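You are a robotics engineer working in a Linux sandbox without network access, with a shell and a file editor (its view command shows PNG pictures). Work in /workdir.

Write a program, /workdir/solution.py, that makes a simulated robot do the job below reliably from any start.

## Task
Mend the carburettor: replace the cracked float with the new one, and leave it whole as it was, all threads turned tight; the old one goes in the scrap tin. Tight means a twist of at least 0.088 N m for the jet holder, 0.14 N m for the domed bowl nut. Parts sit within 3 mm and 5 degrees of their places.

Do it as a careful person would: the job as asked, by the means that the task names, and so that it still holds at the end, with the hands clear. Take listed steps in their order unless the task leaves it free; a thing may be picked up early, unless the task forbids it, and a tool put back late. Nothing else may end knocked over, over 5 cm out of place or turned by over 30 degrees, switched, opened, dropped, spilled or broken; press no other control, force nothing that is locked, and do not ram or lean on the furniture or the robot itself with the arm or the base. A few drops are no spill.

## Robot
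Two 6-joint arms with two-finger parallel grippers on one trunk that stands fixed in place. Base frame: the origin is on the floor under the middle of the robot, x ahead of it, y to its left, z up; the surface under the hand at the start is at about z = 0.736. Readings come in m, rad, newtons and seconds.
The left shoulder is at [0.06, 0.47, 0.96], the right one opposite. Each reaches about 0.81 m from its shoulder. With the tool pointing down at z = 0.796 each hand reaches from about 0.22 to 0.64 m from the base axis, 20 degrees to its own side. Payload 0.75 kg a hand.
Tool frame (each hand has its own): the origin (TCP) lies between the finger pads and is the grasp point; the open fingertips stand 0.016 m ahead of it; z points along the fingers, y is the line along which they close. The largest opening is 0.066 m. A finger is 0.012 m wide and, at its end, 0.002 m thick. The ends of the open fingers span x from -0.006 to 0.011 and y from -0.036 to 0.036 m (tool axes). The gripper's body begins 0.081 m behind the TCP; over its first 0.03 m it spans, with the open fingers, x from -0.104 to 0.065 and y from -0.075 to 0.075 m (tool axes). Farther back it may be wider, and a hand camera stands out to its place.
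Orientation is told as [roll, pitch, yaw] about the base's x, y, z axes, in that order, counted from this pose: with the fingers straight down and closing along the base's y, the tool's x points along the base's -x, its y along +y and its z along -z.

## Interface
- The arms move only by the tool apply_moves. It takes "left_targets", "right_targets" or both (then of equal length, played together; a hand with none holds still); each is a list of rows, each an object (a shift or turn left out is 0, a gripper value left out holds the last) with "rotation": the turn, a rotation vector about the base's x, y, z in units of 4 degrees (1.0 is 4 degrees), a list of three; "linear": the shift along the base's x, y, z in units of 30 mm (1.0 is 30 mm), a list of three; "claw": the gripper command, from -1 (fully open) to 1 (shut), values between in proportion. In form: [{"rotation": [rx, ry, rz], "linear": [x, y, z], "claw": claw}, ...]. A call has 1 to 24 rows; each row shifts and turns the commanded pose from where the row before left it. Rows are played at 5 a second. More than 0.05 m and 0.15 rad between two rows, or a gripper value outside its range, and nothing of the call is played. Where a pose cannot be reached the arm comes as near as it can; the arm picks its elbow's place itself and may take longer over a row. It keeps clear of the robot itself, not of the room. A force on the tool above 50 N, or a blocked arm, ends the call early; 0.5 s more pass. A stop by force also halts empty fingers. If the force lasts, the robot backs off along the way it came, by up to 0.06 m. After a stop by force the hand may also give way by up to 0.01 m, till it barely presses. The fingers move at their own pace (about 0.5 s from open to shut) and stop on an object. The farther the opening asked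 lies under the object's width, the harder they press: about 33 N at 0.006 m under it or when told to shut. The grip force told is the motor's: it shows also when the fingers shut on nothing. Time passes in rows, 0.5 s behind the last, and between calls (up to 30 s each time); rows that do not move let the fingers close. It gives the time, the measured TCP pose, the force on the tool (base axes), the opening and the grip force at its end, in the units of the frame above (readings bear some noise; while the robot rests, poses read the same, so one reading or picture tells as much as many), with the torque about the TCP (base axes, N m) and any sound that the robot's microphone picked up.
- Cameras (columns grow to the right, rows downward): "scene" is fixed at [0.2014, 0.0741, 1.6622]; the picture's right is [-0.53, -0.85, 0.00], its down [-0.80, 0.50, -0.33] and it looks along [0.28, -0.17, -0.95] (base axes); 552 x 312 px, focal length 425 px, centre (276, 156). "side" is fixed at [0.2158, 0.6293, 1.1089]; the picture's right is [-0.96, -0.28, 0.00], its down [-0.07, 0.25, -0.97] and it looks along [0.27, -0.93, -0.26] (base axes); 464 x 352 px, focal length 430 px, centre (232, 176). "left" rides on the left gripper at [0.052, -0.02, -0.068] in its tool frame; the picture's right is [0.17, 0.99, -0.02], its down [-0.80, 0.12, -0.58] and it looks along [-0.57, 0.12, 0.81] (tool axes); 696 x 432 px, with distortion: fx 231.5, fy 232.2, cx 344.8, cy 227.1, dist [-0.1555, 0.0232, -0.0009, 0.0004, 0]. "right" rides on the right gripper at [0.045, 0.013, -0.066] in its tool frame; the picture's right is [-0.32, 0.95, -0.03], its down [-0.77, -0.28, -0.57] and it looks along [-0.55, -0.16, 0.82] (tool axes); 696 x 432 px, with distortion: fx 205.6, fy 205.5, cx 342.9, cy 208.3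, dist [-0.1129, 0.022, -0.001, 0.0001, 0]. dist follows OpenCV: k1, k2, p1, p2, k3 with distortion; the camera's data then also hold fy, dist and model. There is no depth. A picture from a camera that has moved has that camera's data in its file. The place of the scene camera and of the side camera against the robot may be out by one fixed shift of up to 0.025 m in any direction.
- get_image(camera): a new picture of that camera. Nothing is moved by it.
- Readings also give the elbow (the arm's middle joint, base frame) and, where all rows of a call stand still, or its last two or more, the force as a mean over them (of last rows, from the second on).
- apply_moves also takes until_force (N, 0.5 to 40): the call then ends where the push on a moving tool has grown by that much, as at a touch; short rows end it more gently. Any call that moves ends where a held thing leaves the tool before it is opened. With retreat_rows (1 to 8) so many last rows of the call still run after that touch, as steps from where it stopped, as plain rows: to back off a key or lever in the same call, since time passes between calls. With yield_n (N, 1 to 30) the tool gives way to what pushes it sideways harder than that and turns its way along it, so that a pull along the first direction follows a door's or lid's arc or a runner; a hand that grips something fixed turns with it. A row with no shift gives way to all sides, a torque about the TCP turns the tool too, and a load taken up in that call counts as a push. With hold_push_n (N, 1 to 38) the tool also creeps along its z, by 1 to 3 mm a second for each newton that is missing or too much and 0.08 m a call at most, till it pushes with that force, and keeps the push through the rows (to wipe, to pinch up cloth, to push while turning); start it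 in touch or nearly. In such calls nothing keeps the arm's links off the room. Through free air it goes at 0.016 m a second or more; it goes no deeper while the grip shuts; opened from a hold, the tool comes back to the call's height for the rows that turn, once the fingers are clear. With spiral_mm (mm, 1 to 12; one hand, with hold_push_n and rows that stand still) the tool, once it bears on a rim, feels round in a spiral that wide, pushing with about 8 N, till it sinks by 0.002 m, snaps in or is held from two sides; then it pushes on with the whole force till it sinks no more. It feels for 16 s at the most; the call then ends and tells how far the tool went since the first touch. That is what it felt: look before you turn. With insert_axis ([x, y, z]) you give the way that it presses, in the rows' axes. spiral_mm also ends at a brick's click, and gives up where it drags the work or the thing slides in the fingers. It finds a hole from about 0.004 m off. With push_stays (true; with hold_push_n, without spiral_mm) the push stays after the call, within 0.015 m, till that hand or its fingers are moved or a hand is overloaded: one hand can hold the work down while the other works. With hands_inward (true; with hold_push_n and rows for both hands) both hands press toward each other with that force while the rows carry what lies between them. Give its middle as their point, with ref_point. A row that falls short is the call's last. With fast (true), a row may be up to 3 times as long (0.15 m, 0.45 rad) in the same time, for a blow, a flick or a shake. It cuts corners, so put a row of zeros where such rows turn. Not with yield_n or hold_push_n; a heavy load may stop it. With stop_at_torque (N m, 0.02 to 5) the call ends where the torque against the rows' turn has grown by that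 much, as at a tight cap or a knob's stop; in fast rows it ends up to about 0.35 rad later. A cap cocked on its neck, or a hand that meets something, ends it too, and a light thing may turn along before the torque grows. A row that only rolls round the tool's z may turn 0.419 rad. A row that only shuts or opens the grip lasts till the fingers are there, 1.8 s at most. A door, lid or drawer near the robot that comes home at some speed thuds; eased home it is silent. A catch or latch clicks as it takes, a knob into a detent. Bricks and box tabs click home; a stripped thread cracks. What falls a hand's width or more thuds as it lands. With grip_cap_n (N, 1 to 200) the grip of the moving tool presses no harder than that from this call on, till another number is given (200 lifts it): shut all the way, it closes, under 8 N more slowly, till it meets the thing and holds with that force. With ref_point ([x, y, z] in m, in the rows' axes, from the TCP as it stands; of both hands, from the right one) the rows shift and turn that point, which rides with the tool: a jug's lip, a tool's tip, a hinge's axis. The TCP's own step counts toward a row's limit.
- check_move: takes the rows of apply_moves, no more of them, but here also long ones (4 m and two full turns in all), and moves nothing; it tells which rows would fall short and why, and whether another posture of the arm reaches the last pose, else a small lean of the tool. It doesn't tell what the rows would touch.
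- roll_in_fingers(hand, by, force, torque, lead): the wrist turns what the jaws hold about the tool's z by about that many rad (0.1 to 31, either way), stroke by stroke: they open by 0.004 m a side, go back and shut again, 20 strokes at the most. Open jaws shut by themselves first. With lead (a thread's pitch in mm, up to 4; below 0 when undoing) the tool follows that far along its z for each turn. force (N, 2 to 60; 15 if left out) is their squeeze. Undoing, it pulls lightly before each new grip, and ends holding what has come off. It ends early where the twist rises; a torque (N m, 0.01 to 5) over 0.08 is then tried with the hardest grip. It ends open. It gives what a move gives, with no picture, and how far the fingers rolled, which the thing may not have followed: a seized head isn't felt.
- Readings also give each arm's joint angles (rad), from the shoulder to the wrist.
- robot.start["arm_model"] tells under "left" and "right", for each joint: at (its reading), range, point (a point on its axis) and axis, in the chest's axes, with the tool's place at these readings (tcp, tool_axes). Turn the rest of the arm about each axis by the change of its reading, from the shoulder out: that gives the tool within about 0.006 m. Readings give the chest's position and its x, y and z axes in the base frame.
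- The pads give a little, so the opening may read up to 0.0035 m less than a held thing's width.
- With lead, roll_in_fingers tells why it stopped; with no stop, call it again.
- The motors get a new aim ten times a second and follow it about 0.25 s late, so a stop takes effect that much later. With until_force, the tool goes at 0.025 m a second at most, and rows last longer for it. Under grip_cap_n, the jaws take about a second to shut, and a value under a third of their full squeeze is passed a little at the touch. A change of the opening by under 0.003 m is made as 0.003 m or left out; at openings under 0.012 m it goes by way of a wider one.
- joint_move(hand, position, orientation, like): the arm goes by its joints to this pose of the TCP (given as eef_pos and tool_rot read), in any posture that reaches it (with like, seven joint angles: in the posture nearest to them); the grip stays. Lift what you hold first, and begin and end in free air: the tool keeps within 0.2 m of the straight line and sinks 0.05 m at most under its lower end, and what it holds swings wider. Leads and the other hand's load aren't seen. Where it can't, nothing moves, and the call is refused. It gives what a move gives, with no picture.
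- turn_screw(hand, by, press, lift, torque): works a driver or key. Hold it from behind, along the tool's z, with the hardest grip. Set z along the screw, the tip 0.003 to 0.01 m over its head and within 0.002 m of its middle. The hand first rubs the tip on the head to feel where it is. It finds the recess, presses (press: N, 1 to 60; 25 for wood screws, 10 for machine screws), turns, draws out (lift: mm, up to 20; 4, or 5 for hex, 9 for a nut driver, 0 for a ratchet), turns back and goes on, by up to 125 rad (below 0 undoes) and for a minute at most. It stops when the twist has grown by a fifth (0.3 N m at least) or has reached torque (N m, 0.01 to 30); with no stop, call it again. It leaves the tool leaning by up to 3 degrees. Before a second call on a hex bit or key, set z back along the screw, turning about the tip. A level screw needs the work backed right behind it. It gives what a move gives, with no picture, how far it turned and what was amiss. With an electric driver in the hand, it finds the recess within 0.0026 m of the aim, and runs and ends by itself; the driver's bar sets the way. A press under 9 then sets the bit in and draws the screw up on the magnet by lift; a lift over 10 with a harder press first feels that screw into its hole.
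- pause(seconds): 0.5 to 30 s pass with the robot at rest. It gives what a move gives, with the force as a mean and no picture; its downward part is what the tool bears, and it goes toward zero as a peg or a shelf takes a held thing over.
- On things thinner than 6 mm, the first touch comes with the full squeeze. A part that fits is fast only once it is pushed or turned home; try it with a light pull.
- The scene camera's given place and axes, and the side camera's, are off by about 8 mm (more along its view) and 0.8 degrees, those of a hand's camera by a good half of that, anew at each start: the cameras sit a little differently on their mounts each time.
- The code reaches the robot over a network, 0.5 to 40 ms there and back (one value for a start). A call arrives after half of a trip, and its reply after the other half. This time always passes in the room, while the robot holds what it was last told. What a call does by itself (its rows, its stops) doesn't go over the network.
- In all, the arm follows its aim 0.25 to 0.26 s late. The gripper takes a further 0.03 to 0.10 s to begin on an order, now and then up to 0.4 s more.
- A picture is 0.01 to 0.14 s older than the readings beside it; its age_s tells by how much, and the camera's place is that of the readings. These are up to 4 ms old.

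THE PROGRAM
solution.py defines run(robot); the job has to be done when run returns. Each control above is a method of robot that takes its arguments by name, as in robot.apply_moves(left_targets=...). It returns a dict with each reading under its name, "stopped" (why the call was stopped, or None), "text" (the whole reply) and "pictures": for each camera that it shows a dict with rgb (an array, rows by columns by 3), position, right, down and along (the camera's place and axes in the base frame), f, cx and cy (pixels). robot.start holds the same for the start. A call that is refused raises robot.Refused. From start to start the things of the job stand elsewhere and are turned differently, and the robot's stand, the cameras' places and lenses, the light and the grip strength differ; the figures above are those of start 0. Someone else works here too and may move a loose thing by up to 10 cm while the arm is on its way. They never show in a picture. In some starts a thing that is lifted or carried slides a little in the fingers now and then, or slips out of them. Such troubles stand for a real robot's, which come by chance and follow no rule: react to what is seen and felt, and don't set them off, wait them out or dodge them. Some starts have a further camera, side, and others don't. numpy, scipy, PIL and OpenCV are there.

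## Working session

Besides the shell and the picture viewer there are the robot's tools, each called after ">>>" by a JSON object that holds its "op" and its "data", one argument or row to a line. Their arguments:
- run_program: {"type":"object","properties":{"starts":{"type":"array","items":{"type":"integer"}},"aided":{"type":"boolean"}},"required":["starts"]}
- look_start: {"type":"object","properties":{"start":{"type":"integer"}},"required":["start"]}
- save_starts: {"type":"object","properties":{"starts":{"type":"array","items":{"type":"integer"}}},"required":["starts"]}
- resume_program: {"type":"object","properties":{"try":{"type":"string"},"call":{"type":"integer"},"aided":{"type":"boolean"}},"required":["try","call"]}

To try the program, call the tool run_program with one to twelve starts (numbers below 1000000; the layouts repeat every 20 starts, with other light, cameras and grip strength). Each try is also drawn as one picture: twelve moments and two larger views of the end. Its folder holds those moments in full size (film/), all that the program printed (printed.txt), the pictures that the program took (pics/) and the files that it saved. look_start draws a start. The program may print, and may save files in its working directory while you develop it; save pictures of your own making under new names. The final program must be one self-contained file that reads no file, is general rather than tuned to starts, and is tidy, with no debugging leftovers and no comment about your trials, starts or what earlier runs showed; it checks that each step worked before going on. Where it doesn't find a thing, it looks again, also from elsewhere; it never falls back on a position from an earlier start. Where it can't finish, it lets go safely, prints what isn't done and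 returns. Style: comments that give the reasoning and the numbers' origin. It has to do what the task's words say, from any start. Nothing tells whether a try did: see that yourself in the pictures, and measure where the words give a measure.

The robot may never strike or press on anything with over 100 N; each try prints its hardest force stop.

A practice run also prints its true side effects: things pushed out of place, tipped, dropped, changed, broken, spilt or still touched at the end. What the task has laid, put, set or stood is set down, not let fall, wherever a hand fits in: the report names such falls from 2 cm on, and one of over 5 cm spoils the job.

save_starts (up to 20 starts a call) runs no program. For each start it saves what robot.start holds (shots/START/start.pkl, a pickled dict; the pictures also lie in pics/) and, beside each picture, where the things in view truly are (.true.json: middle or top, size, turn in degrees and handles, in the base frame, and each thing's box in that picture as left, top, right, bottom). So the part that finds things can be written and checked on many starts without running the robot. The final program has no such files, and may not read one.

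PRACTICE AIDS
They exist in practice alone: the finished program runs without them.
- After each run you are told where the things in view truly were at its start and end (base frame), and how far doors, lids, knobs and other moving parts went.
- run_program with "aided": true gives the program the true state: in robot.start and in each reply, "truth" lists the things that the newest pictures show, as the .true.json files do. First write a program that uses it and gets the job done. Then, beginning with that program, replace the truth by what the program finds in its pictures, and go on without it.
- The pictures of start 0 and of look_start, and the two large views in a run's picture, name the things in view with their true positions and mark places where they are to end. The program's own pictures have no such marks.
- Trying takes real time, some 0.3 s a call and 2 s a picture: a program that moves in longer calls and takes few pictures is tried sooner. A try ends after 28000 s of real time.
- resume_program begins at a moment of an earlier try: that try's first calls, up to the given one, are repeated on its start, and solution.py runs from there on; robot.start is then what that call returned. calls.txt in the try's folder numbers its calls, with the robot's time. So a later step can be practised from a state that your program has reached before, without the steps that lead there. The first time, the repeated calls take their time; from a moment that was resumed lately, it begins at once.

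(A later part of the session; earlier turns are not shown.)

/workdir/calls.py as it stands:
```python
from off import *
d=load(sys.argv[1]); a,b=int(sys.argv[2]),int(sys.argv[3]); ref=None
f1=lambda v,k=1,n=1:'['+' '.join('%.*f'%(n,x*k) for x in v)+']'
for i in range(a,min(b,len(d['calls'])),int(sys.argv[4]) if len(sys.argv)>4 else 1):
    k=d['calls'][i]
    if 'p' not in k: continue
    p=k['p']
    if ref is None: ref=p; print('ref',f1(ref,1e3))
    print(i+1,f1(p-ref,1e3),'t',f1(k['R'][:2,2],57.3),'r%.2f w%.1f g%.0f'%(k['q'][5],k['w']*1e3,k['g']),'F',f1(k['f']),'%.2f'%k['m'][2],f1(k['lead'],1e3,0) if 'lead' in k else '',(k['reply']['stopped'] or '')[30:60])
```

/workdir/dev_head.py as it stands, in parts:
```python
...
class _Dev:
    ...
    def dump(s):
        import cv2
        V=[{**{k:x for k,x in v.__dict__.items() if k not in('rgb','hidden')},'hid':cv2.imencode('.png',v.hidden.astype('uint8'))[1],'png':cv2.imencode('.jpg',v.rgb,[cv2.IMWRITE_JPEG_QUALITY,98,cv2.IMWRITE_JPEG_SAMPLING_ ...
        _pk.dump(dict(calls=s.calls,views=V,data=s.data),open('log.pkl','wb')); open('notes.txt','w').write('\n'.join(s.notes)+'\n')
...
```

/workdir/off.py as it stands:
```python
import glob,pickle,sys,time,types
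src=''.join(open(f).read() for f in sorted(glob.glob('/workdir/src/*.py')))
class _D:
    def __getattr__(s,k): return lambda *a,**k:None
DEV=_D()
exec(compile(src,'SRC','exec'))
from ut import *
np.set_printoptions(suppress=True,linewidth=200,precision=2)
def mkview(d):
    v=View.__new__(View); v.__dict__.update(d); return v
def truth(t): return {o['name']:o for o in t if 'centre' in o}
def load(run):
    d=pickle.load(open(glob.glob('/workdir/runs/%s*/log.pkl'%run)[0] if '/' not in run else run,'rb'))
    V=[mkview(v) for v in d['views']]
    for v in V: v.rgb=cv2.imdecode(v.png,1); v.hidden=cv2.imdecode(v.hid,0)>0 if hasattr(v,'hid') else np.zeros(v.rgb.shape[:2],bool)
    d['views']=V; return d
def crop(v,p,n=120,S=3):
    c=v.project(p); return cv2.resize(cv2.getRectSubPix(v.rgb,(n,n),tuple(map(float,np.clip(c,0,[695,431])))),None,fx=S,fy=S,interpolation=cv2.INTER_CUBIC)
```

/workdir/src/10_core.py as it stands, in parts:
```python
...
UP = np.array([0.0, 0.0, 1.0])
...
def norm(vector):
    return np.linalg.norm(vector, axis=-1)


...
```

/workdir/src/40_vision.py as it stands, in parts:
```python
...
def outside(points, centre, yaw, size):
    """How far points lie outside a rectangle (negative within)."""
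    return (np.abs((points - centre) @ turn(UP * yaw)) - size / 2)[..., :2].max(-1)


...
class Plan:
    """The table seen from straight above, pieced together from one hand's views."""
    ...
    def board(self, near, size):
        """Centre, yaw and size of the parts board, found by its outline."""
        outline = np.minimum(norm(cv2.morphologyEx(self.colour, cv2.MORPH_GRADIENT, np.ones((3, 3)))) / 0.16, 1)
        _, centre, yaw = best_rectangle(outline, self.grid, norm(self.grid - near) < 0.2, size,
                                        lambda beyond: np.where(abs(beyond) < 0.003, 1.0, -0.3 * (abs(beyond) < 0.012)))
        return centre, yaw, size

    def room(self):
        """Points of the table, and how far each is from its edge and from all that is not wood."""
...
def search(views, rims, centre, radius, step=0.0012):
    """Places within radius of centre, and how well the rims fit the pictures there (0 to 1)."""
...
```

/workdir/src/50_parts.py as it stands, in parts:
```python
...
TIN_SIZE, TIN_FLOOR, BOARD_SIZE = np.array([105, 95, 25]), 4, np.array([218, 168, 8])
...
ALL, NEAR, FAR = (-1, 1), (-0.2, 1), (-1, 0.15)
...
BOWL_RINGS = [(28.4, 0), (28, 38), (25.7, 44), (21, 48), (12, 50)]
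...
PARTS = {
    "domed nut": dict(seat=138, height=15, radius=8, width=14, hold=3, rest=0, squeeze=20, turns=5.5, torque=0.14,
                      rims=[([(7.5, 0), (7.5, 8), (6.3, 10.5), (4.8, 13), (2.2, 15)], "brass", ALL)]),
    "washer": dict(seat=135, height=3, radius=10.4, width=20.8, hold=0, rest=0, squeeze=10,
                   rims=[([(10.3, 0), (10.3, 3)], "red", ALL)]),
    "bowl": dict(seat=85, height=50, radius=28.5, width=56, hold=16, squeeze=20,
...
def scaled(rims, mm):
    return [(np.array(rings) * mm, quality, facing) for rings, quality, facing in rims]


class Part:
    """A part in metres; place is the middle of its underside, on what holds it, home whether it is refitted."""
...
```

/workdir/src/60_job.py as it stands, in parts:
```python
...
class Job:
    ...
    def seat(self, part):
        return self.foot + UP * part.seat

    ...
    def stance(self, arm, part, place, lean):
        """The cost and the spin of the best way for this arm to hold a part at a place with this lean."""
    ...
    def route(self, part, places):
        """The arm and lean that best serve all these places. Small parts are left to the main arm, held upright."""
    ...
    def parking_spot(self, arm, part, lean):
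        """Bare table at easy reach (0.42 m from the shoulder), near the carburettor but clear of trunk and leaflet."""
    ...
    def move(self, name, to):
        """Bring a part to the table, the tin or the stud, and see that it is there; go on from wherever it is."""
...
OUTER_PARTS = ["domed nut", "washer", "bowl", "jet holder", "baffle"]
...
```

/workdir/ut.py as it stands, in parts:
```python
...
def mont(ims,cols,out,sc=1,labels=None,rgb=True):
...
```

```bash
cd /workdir && grep -B3 "did not get round" runs/021_start{8,35,114}/notes.txt | cut -c1-160; python3 calls.py 021_start8 915 950 2; python3 calls.py 021_start35 1925 1947 2;  python3 calls.py 021_start114 1665 1685 2
```

```text
runs/021_start8/notes.txt- 902 route left 0 0
runs/021_start8/notes.txt- 902 == take baffle
runs/021_start8/notes.txt- 950 pre-grip [2.0 -1.7 2.7] w29.9 F1 
runs/021_start8/notes.txt: 950 MISHAP the fingers did not get round the baffle [386.67  16.7  861.62]
--
runs/021_start35/notes.txt-1919 seen [0.4  0.06 0.  ] 1 0.9
runs/021_start35/notes.txt-1925 seen [-0.7   1.08 -0.  ] 1 0.6758
runs/021_start35/notes.txt-1947 pre-grip [2.3 -0.5 -0.8] w29.7 F4 
runs/021_start35/notes.txt:1947 MISHAP the fingers did not get round the washer [ 452.96 -621.42  742.16]
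--
runs/021_start114/notes.txt-1651 seen [ 0.09 -0.5  -0.  ] 1 0.9
runs/021_start114/notes.txt-1655 seen [ 0.37  0.67 -0.  ] 0.9997 0.6899
runs/021_start114/notes.txt-1685 pre-grip [2.9 0.3 0.3] w23.9 F2 
runs/021_start114/notes.txt:1685 MISHAP the fingers did not get round the baffle [463.08 580.87 745.45]
ref [385.8 18.3 901.2]
916 [0.0 0.0 0.0] t [-0.1 0.3] r-0.00 w29.9 g0 F [2.9 -3.9 0.7] 0.01 [-1 -1 8] 
918 [-0.3 0.7 -3.9] t [-0.2 0.6] r0.00 w29.9 g0 F [2.1 -4.1 1.8] -0.03 [-1 -1 9] 
920 [-2.2 0.7 -7.7] t [-0.4 0.6] r-0.00 w29.9 g0 F [-1.3 1.1 0.0] 0.01 [0 -2 10] 
922 [-0.6 -1.4 -9.8] t [0.1 -0.0] r-0.00 w29.9 g0 F [4.2 -4.4 1.4] -0.02 [-0 -1 10] 
924 [-1.7 -0.3 -15.5] t [-0.2 0.1] r-0.00 w29.9 g0 F [1.4 -2.6 0.2] 0.02 [1 -1 13] 
926 [-1.5 -0.8 -16.4] t [-0.1 0.1] r-0.00 w29.9 g0 F [4.3 -4.8 1.1] -0.03 [1 -0 9] 
928 [-1.7 -0.5 -17.3] t [-0.2 0.0] r0.01 w29.9 g0 F [-0.2 0.5 1.9] 0.00 [2 0 7] 
930 [-1.2 -1.2 -20.0] t [0.0 -0.2] r0.00 w29.9 g0 F [2.0 -3.2 1.8] -0.01 [2 1 6] 
932 [-1.8 0.3 -22.7] t [-0.1 0.2] r0.00 w29.9 g0 F [2.2 -4.0 1.8] -0.01 [2 1 6] 
934 [-0.5 0.5 -24.8] t [0.0 0.1] r0.00 w29.9 g0 F [0.8 -1.9 1.0] 0.01 [2 0 5] 
936 [-0.9 0.9 -29.8] t [0.0 -0.1] r-0.00 w29.9 g0 F [2.1 -3.2 1.4] -0.01 [2 -1 6] 
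938 [-0.3 -0.1 -30.6] t [0.3 -0.4] r-0.00 w29.9 g0 F [1.1 -2.0 2.2] -0.01 [1 -0 3] 
940 [-0.2 0.1 -33.2] t [0.3 -0.4] r0.00 w29.9 g0 F [1.0 -2.0 2.5] 0.01 [-0 -0 3] 
942 [-0.8 -0.2 -36.9] t [0.3 -0.4] r-0.00 w29.9 g0 F [0.4 -0.3 2.5] -0.03 [-0 -1 3] 
944 [-2.2 1.9 -42.5] t [-0.3 0.5] r0.00 w29.9 g0 F [-5.5 6.9 -1.0] 0.02 [1 -3 6] 
946 [-1.5 0.7 -42.1] t [-0.2 0.0] r0.00 w29.9 g0 F [-3.3 4.7 -0.1] 0.01 [1 -3 6] 
948 [-0.4 0.4 -41.9] t [0.1 0.1] r0.00 w29.9 g0 F [-5.1 8.4 -1.0] 0.02 [1 -3 6] 
950 [0.9 -1.6 -39.6] t [0.4 -0.3] r-0.00 w29.9 g0 F [-0.3 -0.7 1.2] -0.02 [-0 -3 8] 
ref [451.4 -622.3 759.5]
1926 [0.0 0.0 0.0] t [0.0 -0.1] r0.00 w29.7 g0 F [2.6 -0.1 0.6] 0.02 [3 -2 8] 
1928 [0.2 -0.0 -0.0] t [0.0 -0.1] r-0.00 w29.7 g0 F [1.9 -0.2 2.1] 0.00 [1 -1 2] 
1930 [-0.7 0.3 -1.8] t [-0.3 -0.0] r-0.00 w29.7 g0 F [1.6 -0.3 1.9] -0.02 [1 -0 2] 
1932 [-1.0 0.4 -3.9] t [-0.3 0.0] r-0.00 w29.7 g0 F [0.6 -0.2 2.5] 0.01 [1 1 2] 
1934 [-1.5 1.3 -8.0] t [-0.2 0.1] r0.00 w29.7 g0 F [0.3 0.1 1.2] 0.01 [2 0 3] 
1936 [-2.5 1.3 -10.0] t [-0.1 0.1] r-0.00 w29.7 g0 F [-1.2 0.5 3.1] 0.00 [4 1 3] 
1938 [-1.7 2.5 -12.8] t [0.0 0.1] r-0.00 w29.7 g0 F [-1.4 2.0 1.6] 0.06 [5 -1 4] 
1940 [-2.2 2.5 -14.2] t [-0.2 0.1] r-0.00 w29.7 g0 F [-4.0 1.4 1.6] 0.02 [6 -2 5] 
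1942 [0.1 1.6 -16.9] t [-0.1 0.1] r-0.00 w29.7 g0 F [-3.7 1.3 1.3] 0.06 [4 -2 5] 
1944 [2.4 0.6 -16.7] t [0.5 -0.4] r0.01 w29.7 g0 F [0.8 -0.4 1.4] 0.05 [0 -0 3] 
1946 [1.5 0.8 -17.4] t [0.5 -0.4] r0.00 w29.7 g0 F [5.0 -1.2 9.4] 0.03 [-1 0 3] 
ref [462.4 581.0 761.2]
1666 [0.0 0.0 0.0] t [0.3 0.1] r0.00 w24.1 g0 F [-0.4 0.3 1.2] 0.02 [2 1 1] 
1668 [-0.7 0.1 -1.5] t [0.6 0.1] r0.00 w24.1 g0 F [1.5 1.1 1.0] 0.04 [1 0 2] 
1670 [-2.6 -0.6 -2.5] t [0.3 0.1] r0.00 w24.1 g0 F [2.0 0.5 1.7] 0.03 [1 1 1] 
1672 [-3.1 -0.8 -6.0] t [0.1 0.0] r0.01 w24.1 g0 F [0.2 0.5 1.5] -0.03 [3 1 3] 
1674 [-3.9 -0.6 -8.8] t [-0.1 -0.1] r0.01 w24.1 g0 F [-1.2 -1.4 1.2] 0.01 [4 1 3] 
1676 [-3.5 -0.4 -12.2] t [0.1 0.0] r0.00 w24.1 g0 F [-4.0 -1.4 1.2] 0.01 [5 1 4] 
1678 [-4.2 -0.4 -13.6] t [-0.2 -0.0] r0.00 w24.1 g0 F [-3.3 -1.2 1.6] 0.00 [6 1 4] 
1680 [-3.3 -0.7 -15.2] t [-0.2 -0.0] r0.00 w24.1 g0 F [-4.1 -0.7 1.4] 0.00 [7 1 4] 
1682 [-2.1 -0.4 -15.9] t [-0.2 0.1] r-0.00 w24.1 g1 F [-4.6 -0.5 5.6] 0.06 [7 1 2] 
1684 [0.6 -0.3 -15.8] t [0.6 0.0] r-0.00 w23.9 g0 F [-2.0 -1.0 7.5] 0.01 [6 2 10] 
```

```bash
cd /workdir && awk '$1>=1685 && $1<=2060' runs/021_start114/notes.txt | cut -c1-180; python3 calls.py 021_start114 1803 1849 2
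```

```text
1685 pre-grip [2.9 0.3 0.3] w23.9 F2 
1685 MISHAP the fingers did not get round the baffle [463.08 580.87 745.45]
1686      T ttor body [373, 72, 812] y-77 t0 fle plate [457, 584, 745] y-8 t0
1687 released [0.1 -0.2 0.1] w28.8 F-1 
1701 seen [3.38 0.78 0.  ] 1 0.9
1723 body [0.1  0.07 0.69] 0.9116 0.9136
1723 route left 0 0
1723 == pick baffle
1732 seen [ 0.12 -0.48 -0.  ] 1 0.9
1738 seen [ 0.17  0.74 -0.  ] 0.9989 0.6791
1764 pre-grip [1.7 0.8 0.4] w23.9 F-0 
1765 gripped [1.7 1.0 0.4] w14.7 F1 
1766      T ttor body [373, 72, 812] y-77 t0 fle plate [460, 587, 745] y-7 t0
1773 == put baffle
1780      T ttor body [373, 72, 812] y-77 t0 fle plate [375, 70, 906] y-73 t0
1807 contact [0.0 0.2 15.3] w14.7 F11 
1808      T ttor body [373, 72, 812] y-77 t0 fle plate [375, 70, 867] y-73 t0
1848 MISHAP the baffle did not go over the stud [377.63  65.69 864.21]
1849      T ttor body [376, 69, 812] y-78 t0 fle plate [377, 66, 867] y-74 t0
1872 drawn True [-0.1 -0.3 -0.4] w14.7 F-3 
1873      T ttor body [376, 69, 812] y-78 t0 fle plate [375, 69, 900] y-74 t0
1873 == set baffle
1881      T ttor body [376, 69, 812] y-78 t0 fle plate [457, 586, 768] y-7 t1
1903 down [1.8 0.2 0.4] w14.7 F6 
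1905 released [0.1 -0.2 0.0] w29.5 F2 
1916      T ttor body [376, 69, 812] y-78 t0 fle plate [458, 587, 745] y-7 t0
1919 seen [ 2.3   2.75 -0.35] 1 0.9
1933 body [ 2.46 -3.08  0.59] 0.9192 0.9329
1933 route left 0 0
1933 == pick baffle
1940 seen [-0.04 -0.4   0.  ] 1 0.9
1944 seen [ 0.2   0.58 -0.  ] 1 0.6787
1974 pre-grip [0.1 -0.5 0.2] w24.6 F2 
1975 gripped [0.2 -0.3 0.5] w14.7 F-0 
1976      T ttor body [376, 69, 812] y-78 t0 fle plate [459, 587, 745] y-8 t0
1982 == put baffle
1989      T ttor body [376, 69, 812] y-78 t0 fle plate [377, 69, 906] y-75 t0
2019 contact [0.1 -1.3 15.0] w14.7 F7 
2020      T ttor body [376, 69, 812] y-78 t0 fle plate [376, 67, 867] y-75 t0
2027 sank 0.0012 [-0.6 1.7 20.7] w14.7 F2 
2037 contact [0.2 0.9 -1.0] w14.7 F15 
2038      T ttor body [376, 69, 812] y-78 t0 fle plate [376, 69, 851] y-75 t0
2042 released [0.2 0.1 0.0] w29.7 F-1 
ref [376.1 69.6 866.1]
1804 [0.0 0.0 0.0] t [0.2 -0.1] r-0.00 w14.7 g19 F [-2.1 3.1 3.4] 0.01 [3 -3 2] 
1806 [-0.0 -0.2 -1.8] t [-0.0 -0.1] r-0.00 w14.7 g19 F [-5.2 6.9 7.4] 0.04 [4 -3 0] 
1810 [-0.0 -0.1 -1.9] t [-0.0 -0.1] r-0.00 w14.7 g19 F [-2.8 1.8 3.6] 0.01 [2 -3 14] 
1812 [-0.1 -0.1 -1.9] t [0.1 -0.0] r-0.00 w14.7 g19 F [1.3 -1.7 4.3] 0.02 [3 -3 13] 
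1814 [-0.1 -0.2 -1.9] t [0.1 -0.0] r-0.00 w14.7 g19 F [-0.2 0.0 3.9] 0.00 [4 -3 13] 
1816 [-0.1 -0.2 -1.9] t [0.1 -0.0] r-0.00 w14.7 g19 F [-0.7 -0.5 4.1] 0.02 [4 -2 12] 
1818 [-0.0 -0.1 -1.9] t [0.0 -0.1] r0.01 w14.7 g20 F [-3.3 3.6 4.4] 0.02 [3 -3 12] 
1820 [-0.0 -0.2 -1.9] t [0.1 -0.2] r-0.00 w14.7 g20 F [-7.0 9.0 2.0] -0.02 [3 -6 12] 
1822 [0.3 -0.7 -1.7] t [-0.0 -0.2] r0.00 w14.7 g20 F [-9.7 12.0 -0.2] 0.01 [7 -4 10] 
1824 [0.7 -0.6 -2.1] t [0.1 -0.4] r0.01 w14.7 g19 F [-6.0 4.2 10.4] 0.04 [7 -1 8] 
1826 [0.6 0.1 -2.0] t [0.2 -0.4] r0.01 w14.7 g19 F [6.6 -6.7 6.9] 0.03 [4 1 11] 
1828 [-2.3 1.2 -1.9] t [0.0 0.3] r-0.01 w14.7 g19 F [-2.3 1.8 -0.7] 0.00 [3 -4 10] 
1830 [-0.3 -1.4 -0.5] t [0.2 -0.0] r-0.00 w14.7 g20 F [-6.4 7.9 0.4] 0.00 [3 -6 7] 
1832 [-0.1 -1.8 -1.7] t [0.1 -0.0] r-0.00 w14.7 g20 F [-8.8 12.4 3.5] 0.04 [5 -7 7] 
1834 [1.4 -3.3 -2.1] t [0.1 -0.4] r0.00 w14.7 g20 F [-7.7 5.7 7.9] 0.00 [9 -1 6] 
1836 [3.9 -1.4 -2.2] t [0.2 -0.4] r0.01 w14.7 g19 F [-0.8 -2.1 6.1] 0.02 [5 5 9] 
1838 [2.0 2.3 -1.8] t [-0.1 -0.1] r0.01 w14.7 g19 F [8.4 -10.9 6.2] 0.01 [-0 4 9] 
1840 [-0.7 3.7 -2.0] t [0.0 0.2] r0.00 w14.7 g19 F [9.1 -11.5 3.2] -0.04 [-3 2 10] 
1842 [-2.8 2.5 -1.5] t [0.2 0.5] r-0.01 w14.7 g20 F [6.5 -1.7 -0.8] -0.02 [-6 -5 9] 
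1844 [-2.7 -0.4 -1.8] t [0.2 0.2] r-0.01 w14.7 g19 F [-2.1 8.9 -0.5] 0.02 [-4 -9 7] 
1846 [-0.9 -2.4 -1.6] t [0.3 0.0] r-0.01 w14.7 g19 F [-4.6 10.4 2.5] -0.01 [-0 -10 6] 
1848 [1.5 -3.9 -1.9] t [0.2 -0.3] r0.00 w14.7 g19 F [-8.5 13.3 3.7] 0.02 [2 -8 5] 
```

```bash
cd /workdir && cat t_plan.py | head -20; cat > t_s.py <<'E'
from off import *
import os
def mkjob(d,cp):
    S=d['data'][cp]; st=d['data'].get('start0',d['data']['start'])
    job=Job(types.SimpleNamespace(start=st)); job.__dict__.update(S['job']); job.parts={}
    for k,x in S['parts'].items():
        p=job.parts[k]=Part(k,job.mm,**PARTS[k]); p.__dict__.update({a:b for a,b in x.items() if a in('place','on','home')})
    for a,(x,o) in zip(job.arms,S['arms']): a.__dict__.update(x); a.kin.move(o)
    job.main=job.arms[S['main']]; return job
def cps(d): return sorted((int(k[2:]) for k in d['data'] if k.startswith('cp')))
if __name__=='__main__':
    ims=[];lab=[]
    for run in ['019_start35','019_start8','021_start5','021_start8','021_start35','021_start113','021_start114']:
        d=load(run); job=mkjob(d,'cp%d'%min(3,cps(d)[-1])); b=job.parts['bowl']
        L=open('runs/%s/notes.txt'%run).read().splitlines(); seen={int(l.split()[0]) for l in L if ' seen ' in l}
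        if b.on=='stud': b.place=[k['p'] for k in d['calls'] if 'p' in k and k['tag']=='set bowl' and k['w']<.06][-1]
        for v in [v for v in d['views'] if v.call in seen and 'bowl' in v.tag][:5]:
            out=[]
            c=np.r_[b.place[:2],job.table]
            A=(BOWL_RINGS,"any",ALL); H=([(3.3,50)],"dark",ALL); G=(BOWL_RINGS[2:],"grey",ALL)
            for rims in ([A],[H],[G],[A,H],[A,H,G]):
                pl,sc=search([v],scaled(rims,job.mm),c,0.13); near=norm(pl-c)<0.008; far=norm(pl-c)>0.015
                out.append('%.2f/%.2f %s'%(sc[near].max(),sc[far].max(),np.round((pl[near][sc[near].argmax()]-c)[:2]*1e3)))
            print(run,v.call,*out); ims.append(crop(v,c+UP*.03,100,2)); lab.append(v.call)
    mont(ims,7,'pics/a.png',labels=lab)
E
python3 t_s.py
```

```text
from off import *
def mkjob(run,cp):
    d=load(run); S=d['data'][cp]; st=d['data'].get('start0',d['data']['start'])
    job=Job(types.SimpleNamespace(start=st)); job.__dict__.update(S['job']); job.parts={}
    for k,x in S['parts'].items():
        p=job.parts[k]=Part(k,job.mm,**PARTS[k]); p.__dict__.update({a:y for a,y in x.items() if a in('place','on','spin')})
    for a,(x,o) in zip(job.arms,S['arms']): a.__dict__.update(x); a.kin.move(o)
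    job.main,job.working=job.arms[S['main']],job.arms[S['working']]; return job,d
if __name__=='__main__':
  for r in sys.argv[1:]:
    job,d=mkjob(r,'cp0'); print(job.foot,job.main.side)
    for n in ["domed nut", "washer", "bowl", "jet holder", "baffle"]:
        t=time.time(); p=job.parts[n]; c,a,l=job.route(p,job.seat(p),job.seat(p),[job.main]); p.place=job.parking_spot(a,p,l); p.on='table'; print(n,c,l,p.place,job.stance(a,p,p.place,l),time.time()-t)
    for n,e in (('cracked float',job.tin),('new float',job.parts['new float'].place)):
        t=time.time(); p=job.parts[n]; c,a,l=job.route(p,job.seat(p),e,job.arms); print(n,c,a.side,l,job.stance(a,p,e,l),time.time()-t)
019_start35 1664 0.95/0.41 [-2.  1.] 1.00/0.98 [-2.  1.] 0.89/0.24 [-3.  1.] 0.97/0.48 [-2.  1.] 0.94/0.31 [-2.  1.]
021_start5 727 0.58/0.21 [-2.  2.] 1.00/0.49 [-3.  2.] 0.45/0.11 [-3.  1.] 0.79/0.28 [-2.  2.] 0.66/0.20 [-2.  2.]
021_start5 733 0.41/0.21 [2. 2.] 0.71/0.66 [1. 1.] 0.47/0.13 [3. 2.] 0.56/0.35 [2. 2.] 0.50/0.23 [2. 2.]
021_start5 739 0.41/0.21 [-2.  4.] 1.00/0.39 [-2.  3.] 0.44/0.14 [-3.  6.] 0.71/0.21 [-2.  4.] 0.61/0.15 [-2.  4.]
021_start5 749 0.36/0.30 [-4.  3.] 1.00/0.42 [-4.  3.] 0.33/0.17 [-3.  3.] 0.68/0.23 [-4.  3.] 0.56/0.17 [-4.  3.]
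021_start5 755 0.30/0.35 [-5.  2.] 0.00/0.46 [-8. -2.] 0.25/0.23 [-8.  1.] 0.15/0.26 [-5.  2.] 0.15/0.19 [-8.  2.]
021_start8 655 0.62/0.19 [-2. -0.] 1.00/0.56 [-2. -0.] 0.81/0.19 [-2. -0.] 0.81/0.27 [-2. -0.] 0.81/0.21 [-2. -0.]
021_start8 661 0.78/0.23 [-0. -0.] 1.00/0.73 [-2. -0.] 0.89/0.19 [-0. -0.] 0.89/0.41 [-0. -0.] 0.89/0.28 [-0. -0.]
021_start8 1970 0.62/0.20 [-2. -0.] 1.00/0.63 [-2. -0.] 0.80/0.19 [-2. -0.] 0.81/0.30 [-2. -0.] 0.81/0.21 [-2. -0.]
021_start8 1976 0.78/0.26 [-0. -0.] 1.00/0.75 [-2. -0.] 0.86/0.20 [-0. -2.] 0.89/0.42 [-0. -0.] 0.88/0.29 [-0. -0.]
021_start8 1984 0.77/0.33 [-2. -0.] 1.00/0.94 [-3. -0.] 0.92/0.25 [-3. -0.] 0.89/0.51 [-2. -0.] 0.88/0.36 [-2. -0.]
021_start35 776 0.87/0.42 [-0. -0.] 1.00/0.92 [-0. -2.] 0.83/0.29 [-0. -0.] 0.94/0.64 [-0. -0.] 0.90/0.46 [-0. -0.]
021_start35 1774 0.88/0.41 [-0. -0.] 1.00/0.91 [-0. -0.] 0.85/0.29 [-0. -0.] 0.94/0.66 [-0. -0.] 0.91/0.47 [-0. -0.]
021_start35 1778 0.96/0.38 [-0.  1.] 1.00/0.78 [-0. -0.] 0.89/0.26 [-2. -0.] 0.98/0.54 [-0.  1.] 0.95/0.39 [-0.  1.]
021_start113 762 0.95/0.32 [-0. -0.] 1.00/0.96 [-0. -2.] 0.73/0.27 [-0. -0.] 0.98/0.50 [-0. -0.] 0.89/0.34 [-0. -0.]
021_start114 943 0.61/0.16 [-0. -0.] 1.00/0.73 [-0. -2.] 0.71/0.17 [-0. -0.] 0.80/0.34 [-0. -0.] 0.77/0.23 [-0. -0.]
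021_start114 949 0.60/0.24 [ 2. -0.] 1.00/0.60 [ 1. -2.] 0.75/0.21 [ 2. -2.] 0.82/0.38 [ 1. -2.] 0.79/0.27 [ 2. -0.]
021_start114 955 0.34/0.19 [ 2. -0.] 0.00/0.46 [-8. -2.] 0.33/0.13 [3. 1.] 0.17/0.27 [ 2. -0.] 0.20/0.20 [ 2. -0.]
021_start114 961 0.67/0.39 [-0. -0.] 1.00/0.66 [-0. -2.] 0.71/0.29 [-2.  1.] 0.83/0.39 [-0. -0.] 0.78/0.29 [-0.  1.]
021_start114 2391 0.60/0.18 [ 1. -0.] 1.00/0.71 [-0. -2.] 0.73/0.17 [-0. -0.] 0.80/0.33 [ 1. -0.] 0.77/0.23 [ 1. -0.]
```

View /workdir/pics/a.png

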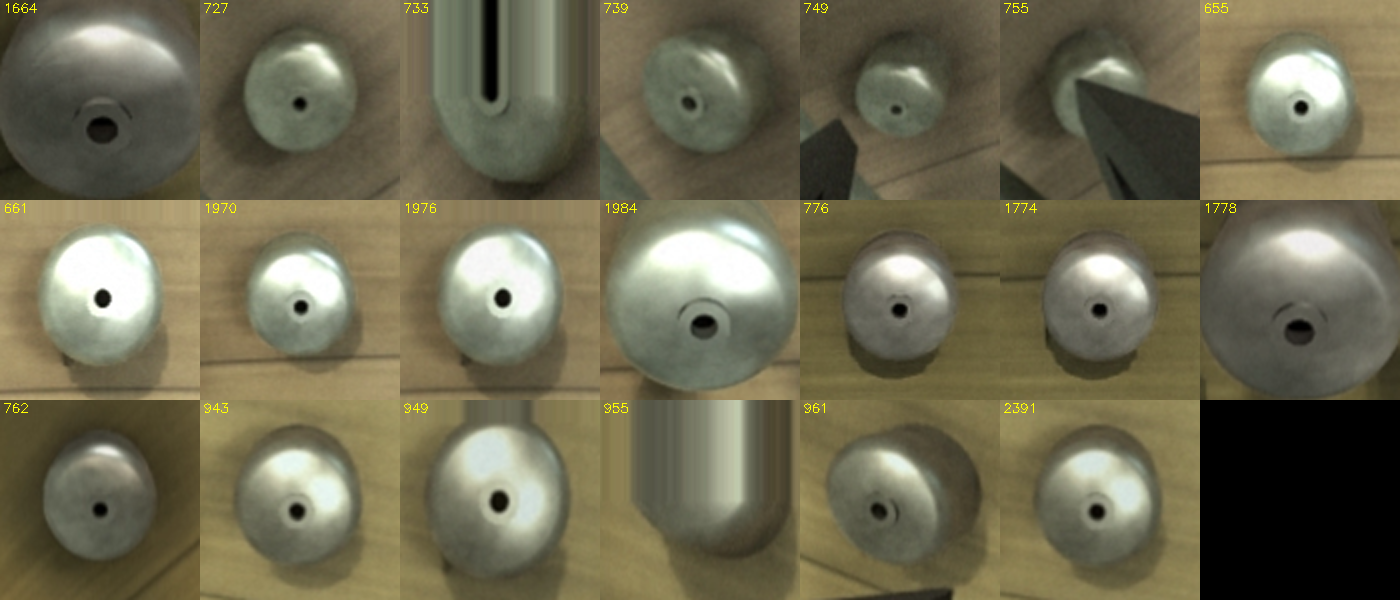

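```bash
cd /workdir && python3 - <<'E'
from t_s import *
ims=[];lab=[]
for f in sorted(glob.glob('runs/020_*/log.pkl')):
    d=load(f); 
    if not cps(d): print(f,list(d['data'])); continue
    job=mkjob(d,'cp0'); V=[v for v in d['views'] if v.side==job.main.side][:13]
    P=Plan(V,job.table)
    g=np.exp(P.colour[...,0]); rgb=np.dstack([g*np.exp(P.colour[...,1]/2.5),g,g*np.exp(P.colour[...,2]/2.5)])-12
    im=np.ascontiguousarray(np.clip(rgb,0,255).astype(np.uint8))
    for s,r in zip(job.spots,job.room):
        if r>0.039: cv2.circle(im,(int((s[1]+.75)/.002),int((s[0]-.1)/.002)),1,(0,255,0) if r>.058 else (0,0,255),-1)
    for y in(-.52,.52): im[:,int((y+.75)/.002)]=255
    ims.append(im[::-1,::-1]); lab.append(f[9:-8]+job.main.side)
mont(ims,3,'pics/a.png',sc=.64,labels=lab)
E
```

```text
runs/020_start100/log.pkl ['start']
runs/020_start101/log.pkl ['start']
runs/020_start102/log.pkl ['start']
runs/020_start103/log.pkl ['start']
runs/020_start104/log.pkl ['start']
runs/020_start106/log.pkl ['start']
runs/020_start113/log.pkl ['start']
runs/020_start114/log.pkl ['start']
runs/020_start117/log.pkl ['start']
runs/020_start35/log.pkl ['start']
runs/020_start5/log.pkl ['start']
runs/020_start8/log.pkl ['start']Traceback (most recent call last):
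  File "<stdin>", line 14, in <module>
  File "/workdir/ut.py", line 11, in mont
    H=max(i.shape[0] for i in o); W=max(i.shape[1] for i in o)
ValueError: max() iterable argument is empty
```

View /workdir/pics/a.png

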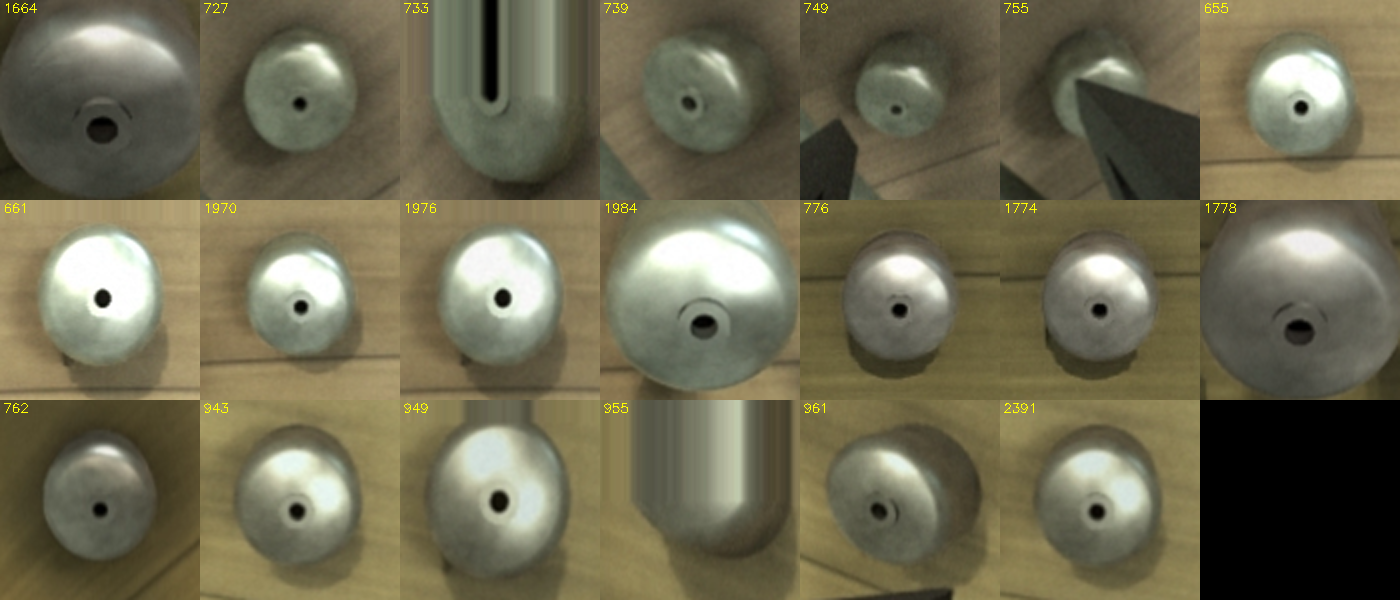

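```bash
cd /workdir && cat runs/020_start117/notes.txt | cut -c1-200 | head; cat > t_room.py <<'E'
from t_s import *
import re
nums=lambda l:[float(x) for x in re.findall(r'-?\d+\.?\d*(?:e-?\d+)?',l)]
def surveyed(f):
    d=load(f); L=open(os.path.dirname(f)+'/notes.txt').read().splitlines(); g=lambda k:[l for l in L if k in l][0]
    job=Job(types.SimpleNamespace(start=d['data']['start'])); m=g(' main '); x=nums(m)
    job.main=job.arms['left' in m]; job.foot=np.array(x[1:4])/1e3; job.mm=x[4]/1e3; job.table=job.foot[2]
    x=nums(g(' tin ')); job.tin=np.array(x[2:5])/1e3; job.tin_yaw=x[5]
    job.parts={n:Part(n,job.mm,**s) for n,s in PARTS.items()}
    for p in job.parts.values(): p.place=job.seat(p)
    new=job.parts['new float']; new.place=np.array(nums(g(' float '))[3:6])/1e3; new.on='table'
    job.V={s:[v for v in d['views'] if v.side==s][:13] for s in('right','left')}
    job.board=Plan(job.V['right'],new.place[2]).board(new.place,BOARD_SIZE*job.mm)
    job.P=Plan(job.V[job.main.side],job.table); job.spots,job.room0=job.P.room()
    return job
if __name__=='__main__':
    J={}
    for f in sorted(glob.glob('runs/020_*/log.pkl')):
        job=surveyed(f); P=job.P
        g=np.exp(P.colour[...,0]); rgb=np.dstack([g*np.exp(P.colour[...,1]/2.5),g,g*np.exp(P.colour[...,2]/2.5)])-12
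        J[f[9:-8]]=dict(im=np.clip(rgb,0,255).astype(np.uint8),start=pickle.load(open(f,'rb'))['data']['start'],side=job.main.side,new=job.parts['new float'].place,**{k:getattr(job,k) for k in'foot mm table tin tin_yaw board spots room0'.split()})
    pickle.dump(J,open('pics/rooms.pkl','wb'))
E
python3 t_room.py; cat > t_park.py <<'E'
from off import *
J=pickle.load(open('pics/rooms.pkl','rb')); ims=[];lab=[]
px=lambda s:(int((s[1]+.75)/.002),int((s[0]-.1)/.002))
for k,D in J.items():
    job=Job(types.SimpleNamespace(start=D['start'])); job.__dict__.update(D); job.main=job.arms[D['side']=='left']
    job.parts={n:Part(n,job.mm,**s) for n,s in PARTS.items()}
    for p in job.parts.values(): p.place=job.seat(p)
    new=job.parts['new float']; new.place=D['new']; new.on='table'
    job.room=np.minimum(job.room0,outside(job.spots,*job.board)) if not hasattr(job,'lay_out') else job.room0
    im=D['im'].copy()
    for s,r in zip(job.spots,job.room):
        if r>0.039: cv2.circle(im,px(s),1,(0,160,0) if r>.058 else (0,0,255),-1)
    for y in(-.52,.52): im[:,int((y+.75)/.002)]=255
    out=[]
    for n in OUTER_PARTS:
        p=job.parts[n]; a,l=job.route(p,[p.place])
        try: p.place=job.parking_spot(a,p,l); p.on='table'; cv2.circle(im,px(p.place),int(p.radius/.002),(255,0,255),-1); out.append('%.2f,%.2f(%.2f)'%(*p.place[:2],job.stance(a,p,p.place,l)[0]-l))
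        except Trouble: out.append('NONE')
    print(k,*out,'| back',*['%.2f'%job.stance(job.main,job.parts[n],job.parts[n].place,0)[0] for n in OUTER_PARTS+['new float']])
    ims.append(im[::-1,::-1]); lab.append(k+D['side'])
mont(ims,3,'pics/a.png',sc=.64,labels=lab)
E
python3 t_park.py
```

```text
   0 == survey
  56 right carb 0.5295 [310.   140.   875.29] 0.7503 [  3.02  -1.59   6.14  -7.    14.14 -12.7 ]
  56 left carb 0.4438 [308.   142.   874.48] 0.7495 [ 1.08  1.24  6.01 22.69 26.77 27.27]
  70 main left foot [308.04 143.49 749.48] scale 0.9354 share 0.7426
  70 tin 0.5922 [338.04 283.49 749.48] 1.885
  70 float 1 0.5236 [322.   -16.51 756.96]
  80 inspect [-0.22  0.1   1.68] 0.9558 0.6389
 103 touch [-0.0 -0.5 -1.7] w0.0 F16 
 117 Traceback (most recent call last):
  File "solution.py", line 1478, in run
start100 0.44,-0.29(0.00) 0.47,-0.35(0.00) 0.48,-0.47(0.00) 0.47,-0.23(0.00) 0.46,-0.59(0.00) | back 0.00 0.00 0.00 0.00 0.00 0.00
start101 0.48,-0.42(0.00) 0.48,-0.49(0.00) 0.54,-0.32(0.00) 0.47,-0.55(0.00) 0.41,-0.42(0.00) | back 0.00 0.00 0.00 0.00 0.00 0.26
start102 0.32,-0.19(0.03) 0.32,-0.26(0.00) 0.43,-0.45(0.00) 0.33,-0.33(0.00) 0.43,-0.57(0.00) | back 0.03 0.00 0.00 0.00 0.00 0.00
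start103 0.41,0.33(0.00) 0.41,0.40(0.00) 0.40,0.66(0.00) 0.35,0.35(0.00) 0.41,0.47(0.00) | back 0.00 0.00 0.00 0.00 0.00 inf
start104 0.45,-0.35(0.00) 0.45,-0.42(0.00) 0.45,-0.54(0.00) 0.47,-0.29(0.00) 0.44,-0.66(0.00) | back 0.00 0.00 0.00 0.00 0.00 0.00
start106 0.43,-0.27(0.00) 0.43,-0.34(0.00) 0.40,-0.46(0.00) 0.40,-0.65(0.00) 0.40,-0.58(0.00) | back 0.00 0.00 0.00 0.00 0.00 0.00
start113 0.36,-0.22(0.00) 0.48,-0.46(0.00) 0.47,-0.58(0.00) 0.34,-0.16(0.10) 0.31,0.00(0.00) | back 0.00 0.00 0.00 0.10 0.00 0.00
start114 0.45,0.33(0.00) 0.37,0.28(0.00) 0.46,0.45(0.00) 0.30,0.24(0.03) 0.38,0.35(0.00) | back 0.00 0.00 0.00 0.03 0.00 inf
start117 0.45,0.35(0.00) 0.47,0.26(0.00) NONE 0.45,0.20(0.06) 0.49,0.15(0.00) | back 0.00 0.00 0.00 0.06 0.00 0.00
start35 0.45,-0.55(0.00) 0.45,-0.62(0.00) 0.51,-0.40(0.00) 0.42,-0.68(0.00) 0.39,-0.60(0.00) | back 0.00 0.00 0.00 0.00 0.00 0.20
start5 0.44,-0.29(0.00) 0.40,-0.42(0.00) 0.40,-0.62(0.00) 0.44,-0.36(0.00) 0.40,-0.49(0.00) | back 0.00 0.00 0.00 0.00 0.00 0.03
start8 0.45,0.31(0.00) 0.31,0.19(0.01) 0.46,0.43(0.00) 0.38,0.29(0.00) 0.32,0.26(0.00) | back 0.00 0.01 0.00 0.00 0.00 inf
```

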